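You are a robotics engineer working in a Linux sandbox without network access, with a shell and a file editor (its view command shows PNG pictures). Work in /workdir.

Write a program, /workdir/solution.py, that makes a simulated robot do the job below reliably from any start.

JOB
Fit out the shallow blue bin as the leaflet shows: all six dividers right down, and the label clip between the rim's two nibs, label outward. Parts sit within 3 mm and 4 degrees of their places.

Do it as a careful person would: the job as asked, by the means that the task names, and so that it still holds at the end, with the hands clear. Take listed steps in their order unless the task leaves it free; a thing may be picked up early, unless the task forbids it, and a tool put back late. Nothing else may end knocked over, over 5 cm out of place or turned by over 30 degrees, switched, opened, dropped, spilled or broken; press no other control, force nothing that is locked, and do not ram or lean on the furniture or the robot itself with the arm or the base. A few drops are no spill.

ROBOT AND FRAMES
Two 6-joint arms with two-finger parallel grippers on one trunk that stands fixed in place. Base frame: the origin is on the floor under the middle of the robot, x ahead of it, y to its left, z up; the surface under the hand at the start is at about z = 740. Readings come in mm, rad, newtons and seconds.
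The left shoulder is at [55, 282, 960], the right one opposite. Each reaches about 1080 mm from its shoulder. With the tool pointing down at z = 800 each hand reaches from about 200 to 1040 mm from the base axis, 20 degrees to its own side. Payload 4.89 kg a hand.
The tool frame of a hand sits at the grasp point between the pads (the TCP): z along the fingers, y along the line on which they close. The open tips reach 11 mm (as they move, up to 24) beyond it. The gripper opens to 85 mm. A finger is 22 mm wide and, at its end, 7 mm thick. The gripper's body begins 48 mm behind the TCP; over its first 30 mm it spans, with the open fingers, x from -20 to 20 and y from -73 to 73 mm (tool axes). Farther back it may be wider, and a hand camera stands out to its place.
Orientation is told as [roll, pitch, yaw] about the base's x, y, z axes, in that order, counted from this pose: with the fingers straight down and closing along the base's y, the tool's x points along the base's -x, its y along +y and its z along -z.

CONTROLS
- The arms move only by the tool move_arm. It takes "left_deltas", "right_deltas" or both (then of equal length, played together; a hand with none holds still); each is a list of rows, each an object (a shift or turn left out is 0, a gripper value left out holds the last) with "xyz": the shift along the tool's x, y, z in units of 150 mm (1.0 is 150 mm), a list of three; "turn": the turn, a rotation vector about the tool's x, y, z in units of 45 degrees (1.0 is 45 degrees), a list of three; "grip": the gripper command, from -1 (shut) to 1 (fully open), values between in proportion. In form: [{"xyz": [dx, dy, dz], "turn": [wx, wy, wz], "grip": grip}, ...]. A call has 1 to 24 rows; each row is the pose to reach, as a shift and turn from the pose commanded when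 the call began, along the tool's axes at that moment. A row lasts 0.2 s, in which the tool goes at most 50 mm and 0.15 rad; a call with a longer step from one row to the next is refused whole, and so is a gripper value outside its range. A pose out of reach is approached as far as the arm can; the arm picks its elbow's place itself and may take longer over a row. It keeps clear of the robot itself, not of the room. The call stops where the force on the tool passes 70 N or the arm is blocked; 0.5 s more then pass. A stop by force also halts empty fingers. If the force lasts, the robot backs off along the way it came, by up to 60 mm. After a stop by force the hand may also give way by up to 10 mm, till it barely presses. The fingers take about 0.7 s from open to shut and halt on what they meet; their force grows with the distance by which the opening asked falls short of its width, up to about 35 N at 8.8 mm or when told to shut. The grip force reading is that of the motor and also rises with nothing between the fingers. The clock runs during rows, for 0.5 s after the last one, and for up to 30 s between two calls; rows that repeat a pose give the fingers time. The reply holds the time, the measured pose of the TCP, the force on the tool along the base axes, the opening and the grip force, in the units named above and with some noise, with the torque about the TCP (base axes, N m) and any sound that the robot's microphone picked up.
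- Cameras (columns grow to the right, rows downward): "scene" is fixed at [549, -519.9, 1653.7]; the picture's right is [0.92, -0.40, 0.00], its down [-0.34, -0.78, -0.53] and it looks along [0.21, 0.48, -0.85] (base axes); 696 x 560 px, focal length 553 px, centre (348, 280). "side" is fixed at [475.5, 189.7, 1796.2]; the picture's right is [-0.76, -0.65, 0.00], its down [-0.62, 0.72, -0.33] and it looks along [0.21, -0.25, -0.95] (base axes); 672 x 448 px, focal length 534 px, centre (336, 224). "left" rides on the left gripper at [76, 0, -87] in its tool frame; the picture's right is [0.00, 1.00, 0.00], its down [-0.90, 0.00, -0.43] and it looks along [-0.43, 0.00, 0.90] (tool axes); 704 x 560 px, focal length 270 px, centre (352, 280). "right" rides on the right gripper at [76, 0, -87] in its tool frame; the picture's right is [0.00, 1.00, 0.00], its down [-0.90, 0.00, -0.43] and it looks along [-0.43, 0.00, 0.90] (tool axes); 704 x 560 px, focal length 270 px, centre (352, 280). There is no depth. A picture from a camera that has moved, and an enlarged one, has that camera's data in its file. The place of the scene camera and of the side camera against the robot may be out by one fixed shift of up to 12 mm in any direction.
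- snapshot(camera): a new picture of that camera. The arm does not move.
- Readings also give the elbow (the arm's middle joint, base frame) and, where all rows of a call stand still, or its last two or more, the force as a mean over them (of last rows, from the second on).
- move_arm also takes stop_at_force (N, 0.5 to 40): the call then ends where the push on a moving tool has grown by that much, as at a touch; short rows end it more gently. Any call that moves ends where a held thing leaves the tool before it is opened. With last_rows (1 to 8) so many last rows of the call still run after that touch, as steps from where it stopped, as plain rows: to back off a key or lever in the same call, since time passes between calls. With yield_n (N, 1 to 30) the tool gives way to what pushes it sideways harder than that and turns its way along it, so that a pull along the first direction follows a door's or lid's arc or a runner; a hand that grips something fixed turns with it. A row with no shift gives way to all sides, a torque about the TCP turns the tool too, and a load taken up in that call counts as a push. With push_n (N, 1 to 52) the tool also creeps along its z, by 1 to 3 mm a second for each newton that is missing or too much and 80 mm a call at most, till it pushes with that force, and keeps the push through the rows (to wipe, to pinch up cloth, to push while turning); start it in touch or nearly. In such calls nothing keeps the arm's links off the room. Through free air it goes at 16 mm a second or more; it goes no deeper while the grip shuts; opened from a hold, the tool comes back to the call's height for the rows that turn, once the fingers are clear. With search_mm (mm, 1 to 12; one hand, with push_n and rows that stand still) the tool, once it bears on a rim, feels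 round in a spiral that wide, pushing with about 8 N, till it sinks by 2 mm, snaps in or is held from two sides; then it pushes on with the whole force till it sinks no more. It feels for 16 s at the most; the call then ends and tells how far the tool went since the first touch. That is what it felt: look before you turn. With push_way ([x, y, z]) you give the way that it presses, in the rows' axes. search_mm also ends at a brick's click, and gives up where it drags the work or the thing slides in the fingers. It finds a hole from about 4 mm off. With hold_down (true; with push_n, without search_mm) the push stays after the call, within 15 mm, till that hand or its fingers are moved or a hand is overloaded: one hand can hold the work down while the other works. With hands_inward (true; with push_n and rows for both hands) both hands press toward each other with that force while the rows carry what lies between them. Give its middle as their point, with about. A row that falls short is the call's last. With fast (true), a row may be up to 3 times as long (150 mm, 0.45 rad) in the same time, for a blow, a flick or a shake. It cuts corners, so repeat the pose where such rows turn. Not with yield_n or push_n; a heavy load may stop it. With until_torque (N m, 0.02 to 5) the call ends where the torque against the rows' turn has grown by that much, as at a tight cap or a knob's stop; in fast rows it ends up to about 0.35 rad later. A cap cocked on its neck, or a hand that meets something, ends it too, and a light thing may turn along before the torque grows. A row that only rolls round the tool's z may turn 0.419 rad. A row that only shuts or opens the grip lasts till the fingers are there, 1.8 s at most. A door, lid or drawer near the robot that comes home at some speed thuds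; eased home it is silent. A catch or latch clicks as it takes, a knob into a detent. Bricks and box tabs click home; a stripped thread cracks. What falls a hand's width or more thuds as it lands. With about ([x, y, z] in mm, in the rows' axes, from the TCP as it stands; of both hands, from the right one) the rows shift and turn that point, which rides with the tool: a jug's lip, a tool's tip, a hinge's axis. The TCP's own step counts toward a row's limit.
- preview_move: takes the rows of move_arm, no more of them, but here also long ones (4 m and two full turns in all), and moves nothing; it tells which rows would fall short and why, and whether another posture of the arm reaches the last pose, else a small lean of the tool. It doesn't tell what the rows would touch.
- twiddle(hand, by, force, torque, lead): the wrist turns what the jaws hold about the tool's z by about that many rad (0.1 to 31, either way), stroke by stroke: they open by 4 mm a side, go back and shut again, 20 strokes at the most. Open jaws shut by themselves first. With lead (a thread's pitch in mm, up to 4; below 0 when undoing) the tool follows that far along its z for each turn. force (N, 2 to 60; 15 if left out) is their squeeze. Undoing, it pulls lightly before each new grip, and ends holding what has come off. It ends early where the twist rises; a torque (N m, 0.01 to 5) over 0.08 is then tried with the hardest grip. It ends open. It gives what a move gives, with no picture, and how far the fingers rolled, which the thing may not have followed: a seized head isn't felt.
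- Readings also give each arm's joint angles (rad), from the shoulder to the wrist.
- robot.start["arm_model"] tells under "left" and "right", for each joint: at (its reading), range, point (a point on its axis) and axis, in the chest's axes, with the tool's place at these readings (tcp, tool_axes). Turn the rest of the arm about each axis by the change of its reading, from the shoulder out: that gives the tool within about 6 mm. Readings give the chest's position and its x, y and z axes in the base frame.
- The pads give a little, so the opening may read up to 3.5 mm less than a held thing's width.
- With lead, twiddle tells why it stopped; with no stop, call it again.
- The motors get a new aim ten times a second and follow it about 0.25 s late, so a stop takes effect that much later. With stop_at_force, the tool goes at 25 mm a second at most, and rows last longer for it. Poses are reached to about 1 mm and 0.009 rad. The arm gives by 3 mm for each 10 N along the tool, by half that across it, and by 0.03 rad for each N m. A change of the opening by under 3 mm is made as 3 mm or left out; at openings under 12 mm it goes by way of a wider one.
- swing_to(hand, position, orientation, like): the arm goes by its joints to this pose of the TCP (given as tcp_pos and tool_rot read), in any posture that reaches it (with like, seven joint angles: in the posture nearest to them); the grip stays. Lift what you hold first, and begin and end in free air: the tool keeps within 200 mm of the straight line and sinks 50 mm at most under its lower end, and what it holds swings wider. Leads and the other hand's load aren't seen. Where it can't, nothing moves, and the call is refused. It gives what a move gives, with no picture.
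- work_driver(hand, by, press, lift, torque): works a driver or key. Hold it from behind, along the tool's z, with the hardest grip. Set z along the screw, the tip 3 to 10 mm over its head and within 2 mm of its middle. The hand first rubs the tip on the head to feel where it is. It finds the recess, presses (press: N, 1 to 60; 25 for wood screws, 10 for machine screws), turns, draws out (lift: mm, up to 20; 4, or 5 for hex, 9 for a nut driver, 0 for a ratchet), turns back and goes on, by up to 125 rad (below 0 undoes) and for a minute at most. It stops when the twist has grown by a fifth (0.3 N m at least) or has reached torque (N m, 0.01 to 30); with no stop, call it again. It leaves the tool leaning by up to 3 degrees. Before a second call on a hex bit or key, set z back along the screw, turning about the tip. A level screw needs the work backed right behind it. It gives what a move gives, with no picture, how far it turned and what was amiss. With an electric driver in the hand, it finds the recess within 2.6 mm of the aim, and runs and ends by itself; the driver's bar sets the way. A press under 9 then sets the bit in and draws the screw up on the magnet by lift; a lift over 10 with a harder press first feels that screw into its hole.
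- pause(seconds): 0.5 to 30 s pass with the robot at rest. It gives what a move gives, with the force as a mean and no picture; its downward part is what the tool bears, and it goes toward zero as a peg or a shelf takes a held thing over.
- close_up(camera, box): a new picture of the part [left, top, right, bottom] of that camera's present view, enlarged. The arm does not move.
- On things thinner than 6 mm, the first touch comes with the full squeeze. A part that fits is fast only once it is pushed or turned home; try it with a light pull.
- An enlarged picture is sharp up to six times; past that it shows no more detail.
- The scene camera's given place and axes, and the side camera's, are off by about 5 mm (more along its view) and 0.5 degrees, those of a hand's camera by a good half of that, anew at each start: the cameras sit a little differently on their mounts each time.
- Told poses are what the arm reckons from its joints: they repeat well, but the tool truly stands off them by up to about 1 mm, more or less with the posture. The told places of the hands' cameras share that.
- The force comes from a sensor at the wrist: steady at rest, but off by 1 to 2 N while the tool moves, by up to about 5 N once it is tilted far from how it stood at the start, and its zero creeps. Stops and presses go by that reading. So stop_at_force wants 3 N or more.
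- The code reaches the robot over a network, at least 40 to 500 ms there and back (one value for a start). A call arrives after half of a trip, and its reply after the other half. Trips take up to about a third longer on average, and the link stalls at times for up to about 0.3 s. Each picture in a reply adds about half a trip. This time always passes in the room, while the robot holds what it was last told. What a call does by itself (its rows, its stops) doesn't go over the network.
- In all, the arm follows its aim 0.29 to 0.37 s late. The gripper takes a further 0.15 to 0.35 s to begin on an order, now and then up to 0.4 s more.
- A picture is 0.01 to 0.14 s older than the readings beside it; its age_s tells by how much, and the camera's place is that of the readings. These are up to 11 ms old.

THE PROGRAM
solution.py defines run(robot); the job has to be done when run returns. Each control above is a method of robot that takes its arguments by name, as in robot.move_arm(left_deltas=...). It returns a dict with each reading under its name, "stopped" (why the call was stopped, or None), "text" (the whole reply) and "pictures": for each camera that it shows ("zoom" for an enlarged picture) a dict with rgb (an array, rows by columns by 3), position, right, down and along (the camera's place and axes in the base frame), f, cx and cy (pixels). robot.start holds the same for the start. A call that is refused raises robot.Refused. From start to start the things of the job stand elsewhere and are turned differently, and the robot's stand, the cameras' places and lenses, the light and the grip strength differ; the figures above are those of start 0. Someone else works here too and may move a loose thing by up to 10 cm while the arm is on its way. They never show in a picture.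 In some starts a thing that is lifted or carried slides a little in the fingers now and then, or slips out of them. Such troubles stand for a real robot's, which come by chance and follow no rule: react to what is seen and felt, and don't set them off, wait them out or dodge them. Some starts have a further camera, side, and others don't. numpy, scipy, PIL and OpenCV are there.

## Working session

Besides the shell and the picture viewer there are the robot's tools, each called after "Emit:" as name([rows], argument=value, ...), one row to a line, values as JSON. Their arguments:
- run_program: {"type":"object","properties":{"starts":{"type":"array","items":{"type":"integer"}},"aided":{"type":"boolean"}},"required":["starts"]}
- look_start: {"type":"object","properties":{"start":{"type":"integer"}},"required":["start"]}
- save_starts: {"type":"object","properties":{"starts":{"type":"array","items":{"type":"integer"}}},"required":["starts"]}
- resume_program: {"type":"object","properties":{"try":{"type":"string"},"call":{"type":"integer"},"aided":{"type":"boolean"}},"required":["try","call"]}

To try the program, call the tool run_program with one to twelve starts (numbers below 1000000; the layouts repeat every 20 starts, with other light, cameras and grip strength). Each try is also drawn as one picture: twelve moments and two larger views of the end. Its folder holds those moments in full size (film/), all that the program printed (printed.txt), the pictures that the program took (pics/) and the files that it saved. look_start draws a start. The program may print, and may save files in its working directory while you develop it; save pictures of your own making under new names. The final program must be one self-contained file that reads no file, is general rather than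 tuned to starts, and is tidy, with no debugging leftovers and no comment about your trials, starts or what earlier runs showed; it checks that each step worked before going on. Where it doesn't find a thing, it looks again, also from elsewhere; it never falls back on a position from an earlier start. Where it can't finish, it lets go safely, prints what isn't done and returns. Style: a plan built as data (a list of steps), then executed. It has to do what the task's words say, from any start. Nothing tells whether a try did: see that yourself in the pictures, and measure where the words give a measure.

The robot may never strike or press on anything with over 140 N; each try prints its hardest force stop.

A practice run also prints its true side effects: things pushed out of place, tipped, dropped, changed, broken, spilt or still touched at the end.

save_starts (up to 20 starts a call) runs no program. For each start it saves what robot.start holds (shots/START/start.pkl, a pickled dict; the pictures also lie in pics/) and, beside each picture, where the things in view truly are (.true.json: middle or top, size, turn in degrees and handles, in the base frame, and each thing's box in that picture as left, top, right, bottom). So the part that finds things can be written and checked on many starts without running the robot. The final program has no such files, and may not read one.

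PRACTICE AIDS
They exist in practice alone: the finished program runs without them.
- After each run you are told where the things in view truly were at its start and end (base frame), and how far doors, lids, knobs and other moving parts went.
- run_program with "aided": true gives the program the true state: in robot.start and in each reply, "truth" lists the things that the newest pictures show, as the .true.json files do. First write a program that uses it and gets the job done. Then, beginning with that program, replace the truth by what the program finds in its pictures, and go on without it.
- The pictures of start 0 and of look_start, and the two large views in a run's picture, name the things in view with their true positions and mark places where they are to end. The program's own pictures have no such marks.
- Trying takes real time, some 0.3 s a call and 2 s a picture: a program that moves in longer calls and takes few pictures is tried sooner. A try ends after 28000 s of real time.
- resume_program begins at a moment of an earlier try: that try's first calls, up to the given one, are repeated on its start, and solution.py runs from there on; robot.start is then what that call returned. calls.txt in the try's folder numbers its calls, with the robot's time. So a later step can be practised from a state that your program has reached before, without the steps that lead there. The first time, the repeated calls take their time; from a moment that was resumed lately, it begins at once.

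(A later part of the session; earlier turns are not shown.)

```bash
cd /workdir && sed -n 1001,1480p solution.py
```

```text
            plain = inner > np.percentile(outer, 75) / 2
            lead += facing * side * (2 * plain.sum() - len(plain))
            weight += facing * len(plain)
    return lead / (weight + 2)


def find_clip(spot, views, rng):
    """The clip near a spot, on whichever side it lies, or None."""
    rests = np.concatenate([turned(X, np.arange(0, 180, 30) * DEG), turned(Y, np.arange(30, 180, 30) * DEG)])
    guesses = combined(pose(spot) @ turned(Z, np.arange(0, 180, 10) * DEG), rests)
    guesses = refine(CLIP, scatter(guesses, 1, (3, 3, 3, 0.1, 0.1, 0.1), rng), views, LOOSE, (12, 8, 5), stride=3)
    clip, outline, skin = search(CLIP, guesses, views, LOOSE, rng, gate=1.2)
    lead = label_lead(clip, views)
    if lead < 0:
        clip.pose = clip.pose @ HALF_TURNS[3]
    return clip if outline > 0.4 and skin > 0.6 and abs(lead) > 0.3 else None


def nib_contrast(place, views):
    """How much the rim's plain top is broken where a bin in this pose has its two nibs."""
    strip = grid(np.arange(-12, 12, 0.5), (-97.5, -96, -94.5), [RIM_HEIGHT])
    strips = np.array([strip - NIB_PLACE * X, strip + NIB_PLACE * X])
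    contrasts = []
    for view in views:
        pixels, depth = view.project(carry(place, strips))
        if view.shows(pixels, depth).all():
            colours = cv2.remap(view.rgb, pixels.astype(np.float32) - 0.5, None, cv2.INTER_LINEAR)
            shades = colours.reshape(2, -1, 9).mean(2)
            contrasts.append(np.abs(shades[:, 6:-6] - (shades[:, :-12] + shades[:, 12:]) / 2).max(1).min())
    return np.mean(contrasts) if contrasts else np.nan


# ---------------------------------------------------------------- ways to hold the things

PAD_CENTRE = 12  # behind the fingertips
APPROACH = 45
PITCHES = (0, -10, 10, -20, 20, -32, 32, -45, 45)  # degrees


@dataclass(eq=False)
class Grasp:
    tool: np.ndarray  # in the thing's frame
    width: float
    opening: int
    cost: float = 0

    @property
    def pinch(self):
        """Whether the pads lie on the part's two broad faces."""
        return abs(self.tool[1, 1]) > 0.95

    @property
    def from_top(self):
        return self.pinch and self.tool[2, 2] < -0.55 and self.tool[2, 3] > 5

    @property
    def advance(self):
        """How far the fingertips come forward as they shut."""
        return tip_reach(self.width) - tip_reach(self.opening)

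    def holds(self, opening):
        """Whether fingers that have halted at this opening hold the thing as meant."""
        return self.width - 4 < opening < 2 + 1.125 * self.width

    @cached_property
    def sweep(self):
        """The room that the open hand takes on its way in."""
        tools = backed(self.tool, np.array([-self.advance, 20, APPROACH]))
        return place_balls(tools, hand_balls(self.opening)).reshape(-1, 4)

    @cached_property
    def shut(self):
        """The room that the hand takes while it holds on."""
        return place_balls(self.tool, hand_balls(round(self.width)))

    def goes_with(self, other):
        """Whether a second hand has room to take the other grasp while this one is held."""
        wrists = [backed(grasp.tool, TOOL_LENGTH)[:3, 3] for grasp in (self, other)]
        return (length(wrists[0] - wrists[1]) > 210 and self.tool[:3, 2] @ other.tool[:3, 2] > -0.55
                and ball_gap(self.shut, other.shut) > 3.5 and ball_gap(self.sweep, other.sweep) > 6)


def box_grasps(shape, across, face, offsets, bites, spares, pitches=(0,), rolls=(0,)):
    """Grasps that shut along one axis of a box and come in over either face of another."""
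    half, grasps = shape.boxes[0, 1], []
    variants = product((1, -1), (0, np.pi), offsets, bites, spares, pitches, rolls)
    for side, spin, offset, bite, spare, pitch, roll in variants:
        frame = np.eye(4)
        frame[:3, :3] = np.c_[np.cross(across, side * face), across, side * face]
        width = 2 * half @ across * np.cos(roll * DEG)
        depth = bite + half @ across * abs(np.sin(roll * DEG))
        tool = (frame @ pose((offset, 0, half @ face), roll * DEG * X) @ pose((PAD_CENTRE - depth) * Z, pitch * DEG * Y)
                @ upright(0, 0, tip_reach(width) - PAD_CENTRE, spin) @ FINGERS_DOWN)
        cost = abs(offset) / 90 + (pitch / 50) ** 2 + abs(roll) / 25 + 1.5 / np.sqrt(bite) + 6 / spare - 0.6
        grasps.append(Grasp(tool, width, round(width + spare), cost))
    return grasps


def rim_grasps():
    walls = [upright(x, y, 0, 0) for x, y in product((-56.8, 56.8), (-96, 96))]
    walls += [upright(x, 0, 0, np.pi / 2) for x in (-146, 146)]
    return [Grasp(wall @ pose((RIM_HEIGHT - 6) * Z, pitch * DEG * Y) @ upright(0, 0, 10, spin) @ FINGERS_DOWN,
                  RIM_WIDTH, 30, abs(wall[1, 3]) / 500 + abs(pitch) / 100)
            for wall, spin, pitch in product(walls, (0, np.pi), (0, -20, 20))]


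def clip_grasps():
    grasps = box_grasps(CLIP, Y, Z, (0, -9, 9), (28, 21, 14), (20, 11), PITCHES + (-54, 54))
    for across, face in ((Y, X), (X, Y), (X, Z), (Z, X), (Z, Y)):
        grasps += box_grasps(CLIP, across, face, (0, -7, 7), (13, 7), (18, 10), (0, -25, 25))
    return grasps


def divider_grasps(shape):
    cell = SHORT_PLACES[1] - SHORT_PLACES[0] if shape is LONG else LONG_PLACES[1] - LONG_PLACES[0]
    offsets = [k * cell / 4 for k in range(-10, 11) if abs(k * cell / 4) < shape.boxes[0, 1, 0] - 11]
    return (box_grasps(shape, Y, Z, offsets[1::2], (32, 27, 20, 13), (20, 11), PITCHES)
            + box_grasps(shape, Y, X, (0,), (32, 18), (20,), PITCHES)
            + box_grasps(shape, Z, Y, offsets, (2.2, 5, 11), (12,), rolls=range(-30, 31, 5)))


@lru_cache(maxsize=None)
def grasps_of(shape):
    if shape is BIN:
        return rim_grasps()
    return clip_grasps() if shape is CLIP else divider_grasps(shape)


def top_grasps(shape, most_offset, most_cost):
    return [grasp for grasp in grasps_of(shape)
            if grasp.from_top and abs(grasp.tool[0, 3]) < most_offset and grasp.cost < most_cost]


# ---------------------------------------------------------------- the bench: what is where, and safe ways about it

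class Bench:
    def __init__(self, robot):
        self.robot, self.rng = robot, np.random.default_rng(0)
        self.arms = left, right = Arm(robot, "left"), Arm(robot, "right")
        left.partner, right.partner = right, left
        self.cameras = {name: Camera(picture, {"left": left, "right": right}.get(name))
                        for name, picture in robot.start["pictures"].items()}
        self.bin = self.bin_home = self.leaflet = None
        self.racks = {}
        self.loose = []
        self.filled = []
        self.last_seen = {}  # by shape: a lost part as it was last known

    @property
    def holder(self):
        return next((arm for arm in self.arms if arm.held), None)

    def things(self, *but):
        fitted = [Thing(seat.shape, self.bin.pose @ seat.places[0]) for seat in self.filled if seat not in but]
        return [thing for thing in (self.bin, self.leaflet, *self.racks.values(), *self.loose, *fitted)
                if thing and thing not in but]

    def parts(self, shape):
        return [part for part in self.loose if part.shape is shape]

    def parts_on_bin(self):
        return [part for part in self.loose
                if (np.abs(carry(inverse(self.bin.pose), part.balls[:, :3])[:, :2]) < (146, 96)).all(1).any()]

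    def open_seats(self, shape):
        return [seat for seat in SEATS if seat.shape is shape and seat not in self.filled]

    def missing(self, shape):
        return len(self.open_seats(shape)) - len(self.parts(shape))

    def forget(self, thing):
        self.loose = [part for part in self.loose if part is not thing]
        self.last_seen[thing.shape] = thing

    def nearest_arm(self, place):
        return min(self.arms, key=lambda arm: length(place - arm.base))

    def watchers(self, place):
        """The arms, the one that sees a place best first."""
        def handicap(arm):
            return length(place - arm.base) + 1500 * max(0, self.cameras[arm.side].glare - 0.1)

        return sorted(self.arms, key=handicap)

    def room(self, balls, *but):
        return np.min([np.full(balls.shape[:-2], 1e3)] + [thing.gap(balls) for thing in self.things(*but)], 0)

    def inside(self, points, *but):
        """How far points lie within the stretch of table that the things stand on."""
        feet = np.concatenate([thing.balls[:, :2] for thing in self.things(*but)]).astype(np.float32)
        corners = cv2.convexHull(feet)[:, 0]
        inward = unit(np.roll(corners, -1, 0) - corners) @ [[0, 1], [-1, 0]]
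        return (points[..., :2] @ inward.T - dot(corners, inward)).min(-1)

    def workable(self, arm, tools, spare=10):
        """Whether the arm reaches the poses without its wrist swinging out sideways beyond the work."""
        joints, reached = arm.posture(tools, spare)
        outermost = max(arm.sign * thing.centre[1] for thing in self.things() + list(self.last_seen.values()))
        return reached & (arm.sign * joints[..., 0, 1] < max(520, outermost + 30))

    def exposure(self, starts, ends):
        """For each line between two sets of poses: its length, counted more where it is not over bare table."""
        spots = np.linspace(starts[:, None, :3, 3], ends[:, :3, 3], 14)
        spots[..., 2] = TABLE
        balls = np.insert(spots, 3, 35, -1)[..., None, :]
        astray = np.maximum(-self.inside(spots, self.bin, *SEATS) - 50, 0)
        weights = 0.15 + (self.room(balls) < 0) + 2 * (self.bin.gap(balls) < -25) + astray / 20
        return weights.mean(0) * length(spots[-1] - spots[0])

    def way_round(self, arm, goal):
        """Two stations by which the load goes round the other things rather than over them."""
        near, far = arm.between(arm.aim, goal, (1 / 3, 2 / 3))
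        shifts = pose(grid(np.arange(-270, 271, 45), np.arange(-180, 181, 45), [0]))
        first, second = (tools[self.workable(arm, tools) & (self.room(arm.loaded_balls(tools)) > 25)]
                         for tools in (shifts @ near, shifts @ arm.lifted(far, CARRY_HEIGHT)))
        if not (len(first) and len(second)):
            return []
        loads = [tools @ arm.held_at for tools in (arm.aim[None], first, second, goal[None])]
        legs = [self.exposure(starts, ends) for starts, ends in zip(loads, loads[1:])]
        i, k = np.unravel_index(np.argmin(legs[0].T + legs[1] + legs[2].T), legs[1].shape)
        return [first[i], second[k]]

    def way_to(self, arm, goal, opening, sidesteps=0):
        """Stations of a clear way to a pose, or None; so many first steps at random may be tried."""
        partner = arm.partner.loaded_balls(arm.partner.pose)
        openers = [[]] + [[pose(self.rng.normal(0, 2 * k, 3)) @ backed(arm.aim, 70)] for k in range(sidesteps)]
        heights = (LOW_HEIGHT, 80, CARRY_HEIGHT, 190, 300) if arm.held else (SAFE_HEIGHT, 190, 300)
        detours = [[], [arm.home]]
        if arm.held and arm.held.shape is CLIP and length(goal[:2, 3] - arm.aim[:2, 3]) > 120:
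            detours.insert(0, self.way_round(arm, goal))
        for opener, detour, height in product(openers, detours, heights):
            aloft = [arm.lifted(station, height) for station in ([arm.aim, *opener][-1], *detour)]
            stations = [*opener, *aloft, arm.lifted(goal, max(height, SAFE_HEIGHT)), goal]
            path = arm.route(stations, 15)
            if arm.reaches(path, -4).all():
                tools = np.concatenate([[arm.aim], path])
                balls = arm.loaded_balls(tools, opening)
                gaps = [(self.room(balls), 12), (ball_gap(balls, partner), 35)]
                if arm.held:
                    sunk = place_balls(raised(tools @ arm.held_at, -SAG), arm.held.shape.balls)
                    gaps.append((self.room(sunk, *self.racks.values()), 12))
                if all(gap.min() >= min(need, gap[0] - 2, gap[-1] - 2) for gap, need in gaps):
                    return stations
        return None

    def travel(self, arm, goal, opening=None):
        stations = self.way_to(arm, goal, opening)
        if not stations and goal is not arm.home:
            self.park(arm.partner)
        stations = stations or self.way_to(arm, goal, opening, sidesteps=50)
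        if not stations:
            raise Trouble(f"the {arm.side} hand has no clear way")
        above = arm.lifted(goal)
        if arm.follow(arm.route(stations[:-1] + [above], 30 if arm.held else 45), opening, rest=2) or (
                above[2, 3] > goal[2, 3] + 0.5 and arm.feel(goal)):
            raise Trouble(f"the {arm.side} hand met something on its way")

    def park(self, arm):
        if not arm.held and length(arm.pose[:3, 3] - arm.home[:3, 3]) > 20:
            self.travel(arm, arm.home)

    def make_way(self, arm, goal):
        """Sends the other arm home if it is near to where this one is going."""
        needed = arm.loaded_balls(np.array([goal, arm.lifted(goal)]))
        if ball_gap(needed, arm.partner.balls(arm.partner.pose)).min() < 50:
            self.park(arm.partner)

    def view(self, name, picture):
        return View(self.cameras[name], picture, np.concatenate([arm.balls(arm.pose) for arm in self.arms]))

    def photograph(self, name, target=None, radius=None):
        if radius is None:
            return self.view(name, self.robot.snapshot(camera=name)["pictures"][name])
        box = self.cameras[name].box_around(target, radius)
        return self.view(name, self.robot.close_up(camera=name, box=box)["pictures"]["zoom"])

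    def turn_to(self, arm, target, azimuth, elevation=62 * DEG, distance=320):
        """Turns a hand's camera to a place, from as near to that direction and distance as room and sight allow."""
        options = grid(azimuth + np.arange(0, 360, 15) * DEG, np.array([32, 42, 52, 62, 72, 82]) * DEG, (1, 1.2, 1.45))
        bearings = turned(Z, options[:, 0]) @ turned(Y, -options[:, 1])
        eyes = target + bearings[:, :3, 0] * distance * options[:, 2:]
        tools = (upright(*eyes.T, options[:, 0] + np.pi) @ turned(Y, options[:, 1] - 80 * DEG) @ FINGERS_DOWN
                 @ pose(-self.cameras[arm.side].mount[:3, 3]))
        costs = length(bearings[:, :3, 0] - (turned(Z, azimuth) @ turned(Y, -elevation))[:3, 0]) + options[:, 2] / 2
        partner = arm.partner.balls(arm.partner.pose)
        sight = target + np.linspace(0.1, 1, 19)[:, None] * (eyes - target)[:, None]
        sight = np.concatenate([sight, np.zeros(sight.shape[:-1] + (1,))], -1)
        costs += (ball_gap(sight[:, 3:], partner) < 15) + (self.room(sight, *self.loose) < 4)
        possible = self.workable(arm, tools)
        for tool in tools[possible][np.argsort(costs[possible])]:
            balls = arm.balls(tool, FULLY_OPEN)
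            if (headroom(balls) > SAFE_HEIGHT and self.room(balls) > 25
                    and ball_gap(balls, arm.partner.loaded_balls(arm.partner.pose)) > 60
                    and self.way_to(arm, tool, FULLY_OPEN)):
                self.travel(arm, tool, FULLY_OPEN)
                return
        raise NoViewpoint(f"the {arm.side} hand finds no place to look from")

    def look(self, arm, target, azimuth, radius=None, **options):
        self.turn_to(arm, target, azimuth, **options)
        return self.photograph(arm.side, target, radius)

    def survey(self, arm, target, **options):
        """Pictures of a place from three sides."""
        if length(arm.partner.pose[:2, 3] - target[:2]) < 500:
            self.park(arm.partner)
        middle = np.pi + self.rng.uniform(-0.4, 0.4)
        return [self.look(arm, target, middle + arm.sign * turn * DEG, **options) for turn in (80, 0, -80)]


# ---------------------------------------------------------------- finding things

IN_PINCH = np.array([20, 0.5, 20, 0.006, 0.3, 0.003])
AROUND_BIN = ((0, 300), (0, -300), (-60, 0), (-100, 500), (-100, -500),
              (150, 350), (150, -350), (-150, 200), (-150, -200))


def find_bin(bench):
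    """A first, rough place for the bin and the leaflet, from all cameras."""
    views = [bench.photograph(name) for name in bench.cameras]
    bench.bin = find_standing(BIN, views, [], 700 * X, 700, bench.rng, gate=10)
    bench.leaflet = bench.bin and find_standing(LEAFLET, views, [bench.bin], bench.bin.centre, 700, bench.rng, gate=10)
    if not bench.leaflet:
        for arm in bench.arms:
            arm.follow(arm.route([raised(arm.home, 100) @ pose(turn=bench.rng.uniform(-0.3, 0.3, 3))], 45))
        raise Trouble("the bin and the leaflet are not both in sight")


def calibrate(bench):
    """Learns from the bin, seen from several sides, how the hands' cameras truly sit."""
    for arm in bench.arms:
        bench.cameras[arm.side].correction = np.eye(4)
    surveys = [bench.survey(arm, bench.bin.centre + 55 * Z) for arm in bench.arms]
    views = sum(surveys, [])
    bench.bin = find_standing(BIN, views, [], bench.bin.centre, 200, bench.rng, gate=4) or bench.bin
    adjust({bench.bin: ON_TABLE}, views, (10, 7, 5, 3, 2, 1.5, 1, 0.7, 0.7), calibrate=True)
    if min(judge(BIN, bench.bin.pose[None], [view])[1][0] for view in views) < 0.4:
        raise Trouble("the pictures of the bin do not agree")
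    face_nibs(bench, views)
    bench.bin_home = bench.bin.pose
    leaflet = find_standing(LEAFLET, views, [bench.bin], bench.leaflet.centre, 130, bench.rng, gate=2)
    bench.leaflet = leaflet or bench.leaflet
    for shape in (LONG, SHORT):
        glimpse_dividers(bench, shape, surveys)


def glimpse_dividers(bench, shape, surveys):
    """Notes about where the dividers of a shape are, from pictures that were taken of the bin."""
    low, high = bench.bin.centre - (500, 700, 4), bench.bin.centre + (400, 700, 120)
    centres = [part.centre for views in surveys
               for part in find_dividers(shape, bench.missing(shape), views, low, high, bench.things(), bench.rng)]
    if centres:
        bench.last_seen[shape] = Thing(shape, pose(np.median(centres, 0)))


def face_nibs(bench, views):
    """Turns the bin's frame so that the nibs are on its -y wall."""
    hide(views, bench.things(bench.bin))
    ways = bench.bin.pose @ turned(Z, (0, np.pi))
    contrasts = np.array([nib_contrast(way, views) for way in ways])
    if not contrasts.max() > 1.5 * contrasts.min():
        raise Trouble("the nibs do not show")
    bench.bin.pose = ways[np.argmax(contrasts)]


def track_bin(bench, views):
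    """Brings the bin's pose up to date, wherever it has been moved."""
    others = bench.things(bench.bin, *SEATS) + [arm.held for arm in bench.arms if arm.held]
    hide(views, others)
    guesses = scatter(bench.bin.pose[None], 100, ON_TABLE / 8, bench.rng)
    seen, outline, _ = search(BIN, guesses, views, ON_TABLE, bench.rng, gate=2)
    if outline < 0.75:
        seen = find_standing(BIN, views, others, bench.bin.centre, 200, bench.rng, gate=2)
    if not seen:
        raise Lost(bench.bin, "does not show")
    turn = np.pi * (abs(wrap(yaw_of(seen.pose) - yaw_of(bench.bin.pose))) > np.pi / 2)
    bench.bin.pose = seen.pose @ turned(Z, turn)
    adjust({bench.bin: ON_TABLE}, views)


def look_at_bin(bench):
    views = bench.survey(bench.watchers(bench.bin.centre)[0], bench.bin.centre + 55 * Z)
    track_bin(bench, views)
    bench.last_seen.pop(BIN, None)
    return views


def likely_spots(bench, shape):
    """Places to look for a part, the likeliest first."""
    if shape in bench.last_seen:
        yield bench.last_seen[shape].centre
    if shape is CLIP:
        for arm in bench.arms:
            bench.park(arm)
        views = [bench.photograph(name) for name in bench.cameras]
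        hide(views, [bench.leaflet, Thing(LEAFLET, bench.leaflet.pose @ pose(-20 * X))])
        yield from red_spots(views, bench.bin.centre - (500, 750, 0), bench.bin.centre + (400, 750, 110))[:1]
    for shift in AROUND_BIN:
        yield bench.bin.centre + (*shift, 0)


def look_for_dividers(bench, shape, spot, views):
    low, high = spot - (280, 280, 34), spot + (280, 280, 120)
    bench.loose = [part for part in bench.loose if part.shape is not shape or length(part.centre - spot) > 160]
    bench.loose += find_dividers(shape, bench.missing(shape), views, low, high, bench.things(), bench.rng)
    if shape not in bench.racks and bench.parts(shape):
        rack = find_standing(RACKS[shape], views, bench.things(), spot, 220, bench.rng, gate=1.5)
        bench.racks.update({shape: rack} if rack else {})
    for part in bench.parts(shape):
        part.pose = at_rest(part, bench.things(part))


def look_for_clip(bench, arm, spot, views):
    hide(views, bench.things())
    spots = red_spots(views, spot - (350, 350, 30), spot + (350, 350, 80))
    spots = spots[bench.leaflet.gap(np.c_[spots, np.zeros(len(spots))][:, None]) > 0]
    close_ups = []
    for elevation in (55 * DEG, 75 * DEG) if len(spots) else ():
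        bench.last_seen[CLIP] = Thing(CLIP, pose(spots[0]))
        close_ups += bench.survey(arm, spots[0], elevation=elevation, distance=240, radius=60)
        hide(close_ups, bench.things())
        closer = red_spots(close_ups, spots[0] - 70, spots[0] + 70)
        clip = len(closer) and find_clip(closer[0], close_ups, bench.rng)
        if clip and min(headroom(clip.balls), bench.room(clip.balls, bench.leaflet)) < 10:
            bench.loose.append(Thing(CLIP, at_rest(clip, bench.things())))
            return


def look_round(bench, shape, arm, spot):
    """Looks for parts about a spot: in wide pictures, then in close-ups, which glare does not wash out."""
    for radius in (None, 220):
        views = bench.survey(arm, spot, radius=radius)
        if radius is None and length(spot - bench.bin.centre) < 300:
            track_bin(bench, views)
        if shape is CLIP:
            look_for_clip(bench, arm, spot, views)
        else:
            look_for_dividers(bench, shape, spot, views)
        if not bench.missing(shape):
            return


def find_parts(bench, shape, enough=None):
    """Looks, from one place after another, till so many parts of a shape are known; all of them if not told."""
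    enough = len(bench.open_seats(shape)) if enough is None else enough
    for rank, spot in enumerate(likely_spots(bench, shape)):
        for arm in bench.watchers(spot)[:1 + (rank < 2)]:
            with suppress(NoViewpoint):
                look_round(bench, shape, arm, np.r_[spot[:2], TABLE + 30])
            if not bench.missing(shape):
                break
        if len(bench.parts(shape)) >= enough:
            break
    bench.last_seen.pop(shape, None)


def take_stock(bench, needed):
    """Looks for whatever has been lost from sight; one part of the needed shape has to turn up."""
    if BIN in bench.last_seen:
        look_at_bin(bench)
    for shape in (LONG, SHORT, CLIP):
        if shape in bench.last_seen or (shape is needed and not bench.parts(shape)):
            find_parts(bench, shape, enough=int(shape is needed))
    if not bench.parts(needed):
        find_parts(bench, needed, enough=1)
    if not bench.parts(needed):
        raise Missing(f"no {needed.name} is to be found")


def still_there(bench, arm, part):
    poses = scatter(part.pose[None], 150, (2, 2, 2, 0.03, 0.005, 0.005), bench.rng)
    for radius in (None, 70):
        view = bench.photograph(arm.side, part.centre, radius)
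        view.hide_behind(bench.things(part))
        if judge(part.shape, best_of(part.shape, poses, [view], 2, 1), [view], 2)[1][0] > 0.3:
            return True
    return False


def shows_in_place(part, views):
```

```bash
cd /workdir && sed -n 1481,2008p solution.py | cut -c1-200
```

```text
    """Whether the top of a seated part covers the bin's blue where it should."""
    points = carry(part.pose, grid(np.linspace(-0.85, 0.85, 24), [0], [1]) * part.shape.boxes[0, 1])
    seen = []
    for view in views:
        pixels, depth = view.project(points)
        seen += list(view.at(view.classes, pixels[view.shows(pixels, depth)]))
    return sum(colour != BLUE for colour in seen) > 0.7 * len(seen)


def pads_of(arm):
    return arm.pose @ pose((tip_reach(arm.opening) - PAD_CENTRE) * Z)


def has_pivoted(bench, arm, views):
    """Whether the held part has plainly turned between the pads, as it does when one end is caught."""
    hide(views, bench.things())
    angles = np.arange(-10, 10.1, 0.5) * DEG
    pivoted = pads_of(arm) @ turned(Y, angles) @ inverse(pads_of(arm)) @ arm.held.pose
    scores = judge(arm.held.shape, pivoted, views, 1.5)[0]
    return scores.max() > scores[np.abs(angles) < 1.7 * DEG].max() + 5


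def squared(held_at):
    """A pinched part's pose in the tool frame, with its faces flat on the pads."""
    normal = held_at[:3, 1] * np.sign(held_at[1, 1])
    flat = pose(held_at[:3, 3] * (1, 0, 1)) @ swing(normal, Y) @ pose(-held_at[:3, 3])
    return flat @ held_at


def see_held(bench, arm, views):
    """Finds how the part truly sits in the fingers."""
    part, pads, pinched = arm.held, pads_of(arm), abs(arm.held_at[1, 1]) > 0.95
    play = np.array([4, 0.3, 3, 0 if pinched else 0.08, 0.06, 0])
    slides = np.concatenate([scatter(pads[None], 300, scale * play, bench.rng) for scale in (1, 3, 6)])
    hide(views, bench.things())
    seen, outline, _ = search(part.shape, slides @ inverse(pads) @ arm.pose @ arm.held_at, views, LOOSE, bench.rng,
                              gate=1.2, lookalikes=False)
    if outline < 0.35:
        raise Trouble(f"the {part.shape.name} does not show well in the hand")
    arm.held_at = inverse(arm.pose) @ seen.pose
    if pinched:
        arm.held_at = squared(arm.held_at)
    part.pose = arm.pose @ arm.held_at


def see_held_over_bin(bench, arm, views):
    """Measures the held part and the bin in the same pictures, so that errors of the cameras cancel."""
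    see_held(bench, arm, views)
    hide(views, bench.things(bench.bin))
    adjust({bench.bin: ON_TABLE, arm.held: IN_PINCH}, views)
    arm.hold(arm.held)


# ---------------------------------------------------------------- choosing grasps

HANDOVER_COST = 2.5


def hover_height(seat):
    """How far over its seat a part is when it is at the height for carrying."""
    return CARRY_HEIGHT - seat.places[0, 2, 3] + seat.shape.boxes[0, 1, 2]


def can_seat(bench, arm, seat, place, grasp, spare):
    """Whether the arm, holding a part so, can take it down to that pose in the bin's frame."""
    tools = raised(bench.bin.pose @ place @ grasp.tool, np.array([0, 12, hover_height(seat)]))
    return (grasp.from_top and bench.workable(arm, tools, spare).all()
            and bench.room(arm.balls(tools, grasp.width + 12), *bench.parts_on_bin()).min() > spare / 2 - 0.5)


def seat_place(bench, arm, seat, grasp, spare=10):
    """The way round in which the arm can seat a part that it holds so, or None."""
    places = sorted(seat.places, key=lambda place: (bench.bin.pose @ place @ grasp.tool)[0, 0])
    return next((place for place in places if can_seat(bench, arm, seat, place, grasp, spare)), None)


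def present_grasp(arm):
    return Grasp(inverse(arm.held_at), arm.opening, round(arm.opening + 14))


def seating_grasps(bench, seat):
    """For each arm, the grasps with which it can seat the part; the best first."""
    grasps = sorted(top_grasps(seat.shape, 75, 1.6), key=lambda grasp: grasp.cost)
    return {arm: [grasp for grasp in grasps if seat_place(bench, arm, seat, grasp) is not None] for arm in bench.arms}


def least_cost(arm, grasp, seating):
    return grasp.cost + (grasp.cost if grasp in seating[arm] else HANDOVER_COST)


def full_cost(arm, grasp, seating):
    """The cost of a grasp and of the handovers that it takes to get the part seated from there."""
    if grasp in seating[arm]:
        return 2 * grasp.cost
    onward = next((2 * other.cost for other in seating[arm.partner] if grasp.goes_with(other)), np.inf)
    return grasp.cost + HANDOVER_COST + min(onward, HANDOVER_COST + 2)


def way_up(bench, part):
    """The direction in which a part comes free best, and the room that it has that way."""
    ways = unit(np.r_[[Z], grid((-0.5, 0, 0.5), (-0.5, 0, 0.5), [1])])
    steps = pose(ways[:, None] * np.array([8, 16, 26, 40, 60])[:, None]) @ part.pose
    rooms = np.minimum(bench.room(place_balls(steps, part.shape.balls), part, *bench.racks.values()).min(1), 2)
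    return ways[np.argmax(rooms)], rooms.max()


def choose_pick(bench, seat, parts):
    """The part, the arm and the grasp that get the seat filled most simply, or None."""
    seating, grasps, options = seating_grasps(bench, seat), grasps_of(seat.shape), []
    for part, arm in product(parts, bench.arms):
        tools = part.pose @ np.array([grasp.tool for grasp in grasps])
        lift = CARRY_HEIGHT - headroom(part.balls)
        stations = np.array([tools, raised(tools, lift), raised(backed(tools, APPROACH), lift / 2)])
        extra = (1.5 * (2 - way_up(bench, part)[1]) + tools[:, 0, 0] / 20
                 + (length(part.centre - bench.bin.centre) + length(part.centre - arm.base)) / 2000)
        options += [(least_cost(arm, grasps[k], seating) + extra[k], extra[k], part, arm, grasps[k])
                    for k in np.nonzero(bench.workable(arm, stations).all(0))[0]]
    best, best_cost = None, np.inf
    for bound, extra, part, arm, grasp in sorted(options, key=lambda option: option[0]):
        if bound >= best_cost:
            break
        hand = place_balls(part.pose, grasp.sweep)
        if headroom(hand) < 0.2 or part.gap(hand) < 2:
            continue
        room = bench.room(np.r_[hand, arm.link_balls(part.pose @ grasp.tool)], part)
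        tightness = max(0, 6 - room) / 4
        if room > 0.2 and bound + tightness < best_cost:
            cost = full_cost(arm, grasp, seating) + extra + tightness
            if cost < best_cost:
                best, best_cost = (part, arm, grasp), cost
    return best


# ---------------------------------------------------------------- picking up, handing over, putting down

def release(arm):
    arm.held = None
    arm.grip(min(FULLY_OPEN, arm.opening + 14))
    arm.move(backed(arm.aim, APPROACH), step=10)


def shut_on(arm, thing, grasp):
    """Shuts the fingers, gently on the light clip and in stages on anything else; tells whether they hold it."""
    stages = {grasp.width - 3.5} if thing.shape is CLIP else {max(0, grasp.width - 9), 0}
    for opening in sorted(stages, reverse=True):
        arm.grip(opening)
        if not (arm.pinches and grasp.holds(arm.opening)):
            return False
    return True


def take_hold(arm, thing, grasp):
    """From just short of a grasp: feels its way in and shuts the fingers."""
    tool = thing.pose @ grasp.tool
    shallow = headroom(place_balls(thing.pose, grasp.sweep)) < 3
    if arm.feel(backed(tool, -(grasp.advance + 4) * shallow), force=4):
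        if (inverse(tool) @ arm.pose)[2, 3] < grasp.advance - 5:
            arm.move(backed(tool, APPROACH), step=10)
            raise Lost(thing, "is not free to be gripped")
        arm.move(backed(arm.aim, max(grasp.advance - 0.5, 1)), step=5)
    if not shut_on(arm, thing, grasp):
        arm.grip(max(grasp.opening, arm.opening + 8))
        arm.move(backed(tool, APPROACH), step=10)
        raise Lost(thing, "did not come between the fingers")
    arm.held, arm.held_at = thing, inverse(grasp.tool)


def grasp_thing(bench, thing, arm, grasp):
    """Goes to a thing, looks whether it is still there, and grips it."""
    ready = backed(thing.pose @ grasp.tool, APPROACH)
    bench.make_way(arm, ready)
    try:
        bench.travel(arm, ready, grasp.opening)
    except Trouble as trouble:
        raise Lost(thing, f"was not reached: {trouble}") from trouble
    if not still_there(bench, arm, thing):
        raise Lost(thing, "is not where it was seen")
    take_hold(arm, thing, grasp)


def touches_on(part):
    """Tool poses in which the shut fingertips rest on a part."""
    half = part.shape.boxes[0, 1]
    height = (half / np.maximum(np.abs(part.pose[2, :3]), 1e-3)).min() + tip_reach(0)
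    places = carry(raised(part.pose, height), np.outer((0, -0.4, 0.4), half * X))
    return combined(pose(places), turned(Z, yaw_of(part.pose) + np.arange(8) * np.pi / 4)) @ FINGERS_DOWN


def shifts_to_room(bench, part):
    """Shifts of a part over the table; first those that soonest give an open hand room to stand astride it."""
    yaw = yaw_of(part.pose)
    shifts = carry(turned(Z, yaw + np.arange(0, 360, 15) * DEG), np.outer(np.arange(25, 201, 25), X)).reshape(-1, 3)
    astride = pose(shifts) @ upright(*part.centre[:2], TABLE + tip_reach(FULLY_OPEN), yaw) @ FINGERS_DOWN
    rooms = bench.room(place_balls(astride, hand_balls(FULLY_OPEN)), part)
    merits = 60 * (rooms > 0) + np.minimum(rooms, 10) - length(shifts) / 8
    merits += np.minimum(bench.inside(part.centre + shifts), 0)
    return shifts[np.argsort(-merits)]


def drag_clear(bench, part):
    """Draws a part, under the shut fingertips, to where there is more room to grip it."""
    touches = touches_on(part)
    for shift in shifts_to_room(bench, part):
        steps = pose(np.outer(np.linspace(0, 1, int(length(shift) / 10) + 2), shift))
        rooms = bench.room(place_balls(steps @ part.pose, part.shape.balls), part)
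        for touch, arm in product(touches, bench.arms) if rooms.min() > min(rooms[0], 0) - 2 else ():
            tools = steps @ touch
            if (bench.workable(arm, np.r_[tools, raised(tools, SAFE_HEIGHT)]).all()
                    and bench.room(arm.balls(tools, 0), part).min() > 3):
                bench.make_way(arm, tools[0])
                bench.make_way(arm, tools[-1])
                bench.travel(arm, raised(touch, 20), 0)
                arm.feel(raised(touch, -6), force=4)
                arm.follow(steps @ arm.aim, push_n=5)
                arm.move(raised(arm.aim, 30), step=10)
                return


def meeting_poses(bench, giver, grasp):
    """Poses of the held part in which the other hand can take it with that grasp; the best first."""
    taker, part, given = giver.partner, giver.held, inverse(giver.held_at)
    level = swing(unit(given[:3, 2] + grasp.tool[:3, 2]), -Z)
    together = np.r_[grasp.sweep, part.shape.balls, place_balls(given, hand_balls(round(giver.opening)))]
    spots = grid(np.arange(-200, 101, 60), np.arange(-360, 361, 60), [0]) + bench.bin.centre
    spots = spots[bench.inside(spots) > 30]
    spots[:, 2] = SAFE_HEIGHT + 3 - headroom(place_balls(level, together))
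    poses = np.concatenate([[part.pose], combined(pose(spots), turned(Z, np.arange(0, 360, 20) * DEG)) @ level])
    for arm, tool in ((giver, given), (taker, grasp.tool)):
        poses = poses[bench.workable(arm, poses @ tool) & bench.workable(arm, poses @ backed(tool, APPROACH))]
    if not len(poses):
        return
    beside_bin = (np.abs(carry(inverse(bench.bin.pose), poses[:, :3, 3])[:, :2]) - (150, 100)).max(1)
    change = inverse(part.pose) @ poses
    effort = length(change[:, :3, 3]) / 400 + length(turn_of(change)) / 4
    for frame in poses[np.argsort(np.where(effort < 1e-3, -10, effort - np.clip(beside_bin, 0, 100) / 80))][:150]:
        arms = giver.balls(frame @ given), taker.balls(frame @ grasp.tool, grasp.opening)
        links = giver.link_balls(frame @ given), taker.link_balls(frame @ grasp.tool)
        everything = np.r_[place_balls(frame, together), links[0], links[1]]
        if (min(ball_gap(arms[0], links[1]), ball_gap(arms[1], links[0])) > 30 and bench.room(everything) > 15
                and headroom(everything) > SAFE_HEIGHT - 25):
            yield frame


def choose_handover(bench, giver, seat):
    """The other hand's best grasp on the held part, and the part's pose for it."""
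    taker, seating = giver.partner, seating_grasps(bench, seat)
    given = present_grasp(giver)
    best, best_cost = None, np.inf
    for grasp in sorted(grasps_of(seat.shape), key=lambda grasp: least_cost(taker, grasp, seating)):
        if least_cost(taker, grasp, seating) >= best_cost:
            break
        if given.goes_with(grasp) and Thing(seat.shape, np.eye(4)).gap(grasp.sweep) > 2:
            cost = full_cost(taker, grasp, seating)
            frame = next(meeting_poses(bench, giver, grasp), None) if cost < best_cost else None
            if frame is not None:
                best, best_cost = (grasp, frame), cost
    return best


def take_over(giver, taker, grasp):
    """From just short of a grasp on what the other hand holds: grips it, and has that hand let go."""
    part = giver.held
    if taker.feel(part.pose @ grasp.tool, force=4) or not shut_on(taker, part, grasp):
        taker.grip(grasp.opening)
        taker.move(backed(taker.aim, APPROACH), step=10)
        raise Trouble(f"the {taker.side} hand did not get hold of the {part.shape.name}")
    taker.held, taker.held_at = part, inverse(grasp.tool)
    release(giver)


def hand_over(bench, giver, seat):
    """Passes the held part to the other hand, in a grasp that is nearer to seating it."""
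    taker, part = giver.partner, giver.held
    for seen in (False, True, True):
        choice = choose_handover(bench, giver, seat)
        if not choice:
            break
        grasp, frame = choice
        if seen and np.allclose(frame, part.pose):
            bench.travel(taker, backed(part.pose @ grasp.tool, APPROACH), grasp.opening)
            see_held(bench, giver, views + [bench.photograph(taker.side)])
            return take_over(giver, taker, grasp)
        bench.park(taker)
        bench.travel(giver, frame @ inverse(giver.held_at))
        azimuth = heading_of(giver.pose[:3, 2] - (frame @ grasp.tool)[:3, 2])
        radius = length(part.shape.boxes[0, 1]) + 35
        views = [bench.look(taker, part.centre, azimuth + turn, radius, elevation=45 * DEG, distance=280)
                 for turn in (-0.9, 0.9)]
        views.append(bench.photograph(giver.side))
        see_held(bench, giver, views)
    put_down(bench, giver)
    raise Lost(part, "could not be handed over")


def put_down(bench, arm):
    """Sets the held part down where the table is free."""
    shifts = grid(np.arange(-300, 301, 30), np.arange(-450, 451, 30), [0])
    low = raised(arm.aim, -headroom(arm.loaded_balls(arm.aim)))
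    tools = pose(shifts) @ low
    merit = (np.minimum(bench.room(arm.loaded_balls(raised(tools, 3))), 50) - length(shifts) / 30
             + np.minimum(bench.inside((tools @ arm.held_at)[:, :3, 3]), 120) / 2)
    merit -= 1e3 * ~(bench.workable(arm, tools) & bench.workable(arm, raised(tools, SAFE_HEIGHT)))
    goal = tools[np.argmax(merit)]
    bench.make_way(arm, goal)
    bench.travel(arm, arm.lifted(goal))
    arm.feel(raised(goal, -3), force=4)
    release(arm)


# ---------------------------------------------------------------- sliding the bin

def slide_bin(bench, goals):
    """Slides the bin by its rim to the first of the poses that it has a clear way to; tells whether there was one."""
    shell = BIN.balls[(np.abs(BIN.balls[:, :2]) > (146, 96)).any(1)]
    for goal in goals:
        path = np.concatenate([[bench.bin.pose], straight(bench.bin.pose, goal, 12)])
        rooms = bench.room(place_balls(path, shell), bench.bin, *SEATS)
        if rooms.min() < min(6, rooms[0] - 0.5) or rooms[-1] < 6:
            continue
        for grasp, arm in product(sorted(grasps_of(BIN), key=lambda grasp: grasp.cost), bench.arms):
            tools = path @ grasp.tool
            if (bench.workable(arm, np.r_[tools, backed(tools, APPROACH + 10)]).all()
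                    and bench.room(place_balls(path, grasp.sweep), bench.bin, *SEATS).min() > 6):
                bench.make_way(arm, tools[-1])
                grasp_thing(bench, bench.bin, arm, grasp)
                try:
                    arm.follow(straight(path[0], goal, 6) @ inverse(path[0]) @ arm.aim, stop_at_force=20)
                finally:
                    bench.bin.pose = upright(*bench.bin.centre[:2], TABLE, yaw_of(bench.bin.pose))
                    release(arm)
                look_at_bin(bench)
                return True
    return False


def bring_bin_within_reach(bench, seat):
    """Slides the bin if that is simpler than filling the open seats of this kind where it stands."""
    fetcher = bench.nearest_arm(np.mean([part.centre for part in bench.parts(seat.shape)], 0))
    grasps = top_grasps(seat.shape, 9, 0.45)
    efforts = {arm: [2 * grasp.cost + (arm is not fetcher) * (HANDOVER_COST + 1) for grasp in grasps]
               for arm in bench.arms}
    changes = grid(np.arange(-135, 61, 15), np.arange(-90, 91, 15), np.arange(-48, 49, 12) * DEG)
    goals = pose(changes * (1, 1, 0)) @ bench.bin.pose @ turned(Z, changes[:, 2])
    costs = length(changes[:, :2]) / 80 + np.abs(changes[:, 2]) + 1.5 * changes.any(1)
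    costs += out_of_place(bench, goals)
    costs += 1e3 * (bench.inside(carry(goals, np.array(rectangle(150, 100, 0)))).min(1) < -45)
    for each in bench.open_seats(seat.shape):
        tools = goals[:, None] @ each.places[0] @ np.array([grasp.tool for grasp in grasps])
        stations = np.array([tools, raised(tools, hover_height(each))])
        costs += np.min([np.where(arm.reaches(stations, 16).all(0), efforts[arm], 20) for arm in bench.arms], (0, 2))
    better = costs < costs[~changes.any(1)]
    slide_bin(bench, goals[better][np.argsort(costs[better])])


def out_of_place(bench, poses):
    shift = inverse(bench.bin_home) @ poses
    return (length(shift[..., :2, 3]) > 43) | (np.abs(yaw_of(shift)) > 26 * DEG)


def put_bin_back(bench):
    if BIN in bench.last_seen:
        look_at_bin(bench)
    if out_of_place(bench, bench.bin.pose):
        changes = grid(np.arange(-24, 25, 12), np.arange(-24, 25, 12), np.arange(-20, 21, 10) * DEG)
        changes = changes[np.argsort(length(changes * (1, 1, 100)))]
        if not slide_bin(bench, bench.bin_home @ upright(*changes[:, :2].T, 0, changes[:, 2])):
            raise Trouble("the bin has no clear way back")


# ---------------------------------------------------------------- seating a part

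def miss_of(part, frame):
    """How far the part's corners are, at most, from where they would be in a pose: along its x, y and z."""
    corners = grid(*part.shape.boxes[0].T)
    return np.abs(carry(inverse(frame) @ part.pose, corners) - corners).max(0)


def line_up(bench, arm, seat, place):
    """Brings the held part over its seat by sight, and lowers it by feel till it has entered."""
    part, watcher = arm.held, arm.partner
    high = hover_height(seat)
    at_rim = high - (CARRY_HEIGHT - RIM_HEIGHT)
    low, entered = at_rim + 9, at_rim - 15

    def tool_at(height):
        return raised(bench.bin.pose @ place @ inverse(arm.held_at), height)

    def middle():
        return (bench.bin.centre + (bench.bin.pose @ place)[:3, 3]) / 2 + 65 * Z

    def look():
        views = [bench.photograph(watcher.side, middle(), 170), bench.photograph(arm.side)]
        track_bin(bench, views)
        return views

    bench.make_way(arm, tool_at(high))
    bench.travel(arm, tool_at(high))
    sides = yaw_of(part.pose) + np.array([-125, -55, 55, 125]) * DEG + bench.rng.uniform(-0.2, 0.2)
    azimuth = sides[np.argmax(np.cos(sides - heading_of(watcher.base - part.centre) + watcher.sign * 0.6))]
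    bench.turn_to(watcher, middle(), azimuth, 42 * DEG, 340)
    for height in (high, low, low, low):
        see_held_over_bin(bench, arm, look())
        if not can_seat(bench, arm, seat, place, present_grasp(arm), spare=0):
            raise Trouble(f"the {part.shape.name} cannot be seated as it is held")
        miss = miss_of(part, raised(bench.bin.pose @ place, height)).max()
        if miss > 15:
            bench.travel(arm, tool_at(high))
        arm.settle(tool_at(low))
        if height == low and miss < 3:
            break
    stopped = arm.feel(tool_at(entered), force=4)
    caught = has_pivoted(bench, arm, look()) or (stopped and part.shape is not CLIP)
    if caught or miss_of(part, bench.bin.pose @ place)[:2].max() > 3.5:
        arm.move(raised(arm.aim, tool_at(low)[2, 3] - arm.aim[2, 3]), step=5)
        raise Trouble(f"the {part.shape.name} did not enter its place")


def push_home(bench, arm, seat, place):
    """Pushes the held part down, and lets go if it has gone the whole way."""
    def proud():
        return arm.held.centre[2] - (bench.bin.pose @ place)[2, 3]

    if arm.asked_opening:
        arm.grip(0)
    arm.feel(raised(arm.aim, -proud() - 4), force=7)
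    arm.press_down(seat.push)
    if proud() > 2.6:
        arm.move(raised(arm.aim, hover_height(seat) - proud()), step=5)
        raise Trouble(f"the {seat.shape.name} did not go right down")
    bench.filled.append(seat)
    release(arm)


def fit(bench, seat):
    """Gets a part into its seat from wherever it is."""
    if not bench.holder:
        take_stock(bench, seat.shape)
        bring_bin_within_reach(bench, seat)
        parts = [part for part in bench.parts_on_bin() if part.shape is seat.shape] or bench.parts(seat.shape)
        choice = choose_pick(bench, seat, parts)
        if not choice:
            drag_clear(bench, parts[0])
            raise Lost(parts[0], "lay where no hand could grip it")
        part, arm, grasp = choice
        way = way_up(bench, part)[0]
        grasp_thing(bench, part, arm, grasp)
        bench.loose.remove(part)
        for place in seat.places:
            if (miss_of(part, bench.bin.pose @ place) < (3, 3, 12)).all():
                return push_home(bench, arm, seat, place)
        arm.move(pose(30 * way) @ arm.aim, step=8)
    for _ in range(4):
        arm = bench.holder
        place = seat_place(bench, arm, seat, present_grasp(arm), spare=2)
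        if place is not None:
            line_up(bench, arm, seat, place)
            return push_home(bench, arm, seat, place)
        hand_over(bench, arm, seat)
    raise Trouble(f"no hand got a grip with which to seat the {seat.shape.name}")


# ---------------------------------------------------------------- the plan

def check_bin(bench):
    """Fits what an earlier check found missing, then looks whether every part shows in its place."""
    for seat in SEATS:
        if seat not in bench.filled:
            fit(bench, seat)
    views = look_at_bin(bench)
    for seat in SEATS:
        part = Thing(seat.shape, bench.bin.pose @ seat.places[0])
        hide(views, bench.things(seat))
        if not shows_in_place(part, views):
            bench.filled.remove(seat)
            raise Lost(part, "does not show in its place")
        if part.shape is CLIP and label_lead(part, views) < 0.2:
            raise Trouble("the label does not show on the outside")


def clear_hands(bench):
    for arm in bench.arms:
        if arm.held:
            put_down(bench, arm)
    for arm in sorted(bench.arms, key=lambda arm: length(arm.pose[:3, 3] - arm.home[:3, 3])):
        bench.park(arm)


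@dataclass
class Step:
    aim: str
    action: object
    arguments: tuple = ()
    attempts: int = 3


PLAN = [
    Step("find the bin", find_bin, attempts=4),
    Step("measure the bin and find its nibs", calibrate, attempts=4),
    *(Step(f"find every {shape.name}", find_parts, (shape,)) for shape in (SHORT, LONG, CLIP)),
    *(Step(f"fit {seat.name}", fit, (seat,), attempts=12) for seat in SEATS),
    Step("put the bin back where it stood", put_bin_back),
    Step("check the fitted bin", check_bin, attempts=5),
]
LAST_STEP = Step("take the hands clear", clear_hands)


def carry_out(bench, step):
    """Tells whether the step worked within its attempts."""
    for _ in range(step.attempts):
        try:
            step.action(bench, *step.arguments)
            return True
        except (Trouble, bench.robot.Refused) as trouble:
            print(f"{step.aim}: {trouble}")
            if isinstance(trouble, Lost):
                bench.forget(trouble.thing)
            if isinstance(trouble, Missing):
                break
    return False


def run(robot):
    bench, to_do = Bench(robot), list(PLAN)
    while to_do and carry_out(bench, to_do[0]):
        to_do.pop(0)
    if not carry_out(bench, LAST_STEP):
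        to_do.append(LAST_STEP)
    print("Not done: " + "; ".join(step.aim for step in to_do) if to_do else "The bin is fitted out.")
```

```bash
cd /workdir && wc -l solution.py && md5sum solution.py && grep -cE "open\(|pickle|_log|imwrite|truth" solution.py; ls runs | tail -4
```

```text
2008 solution.py
d6a8dca489fb2eb5ac5450e81ffde52d  solution.py
0
024_start184
024_start185
024_start186
024_start187
```

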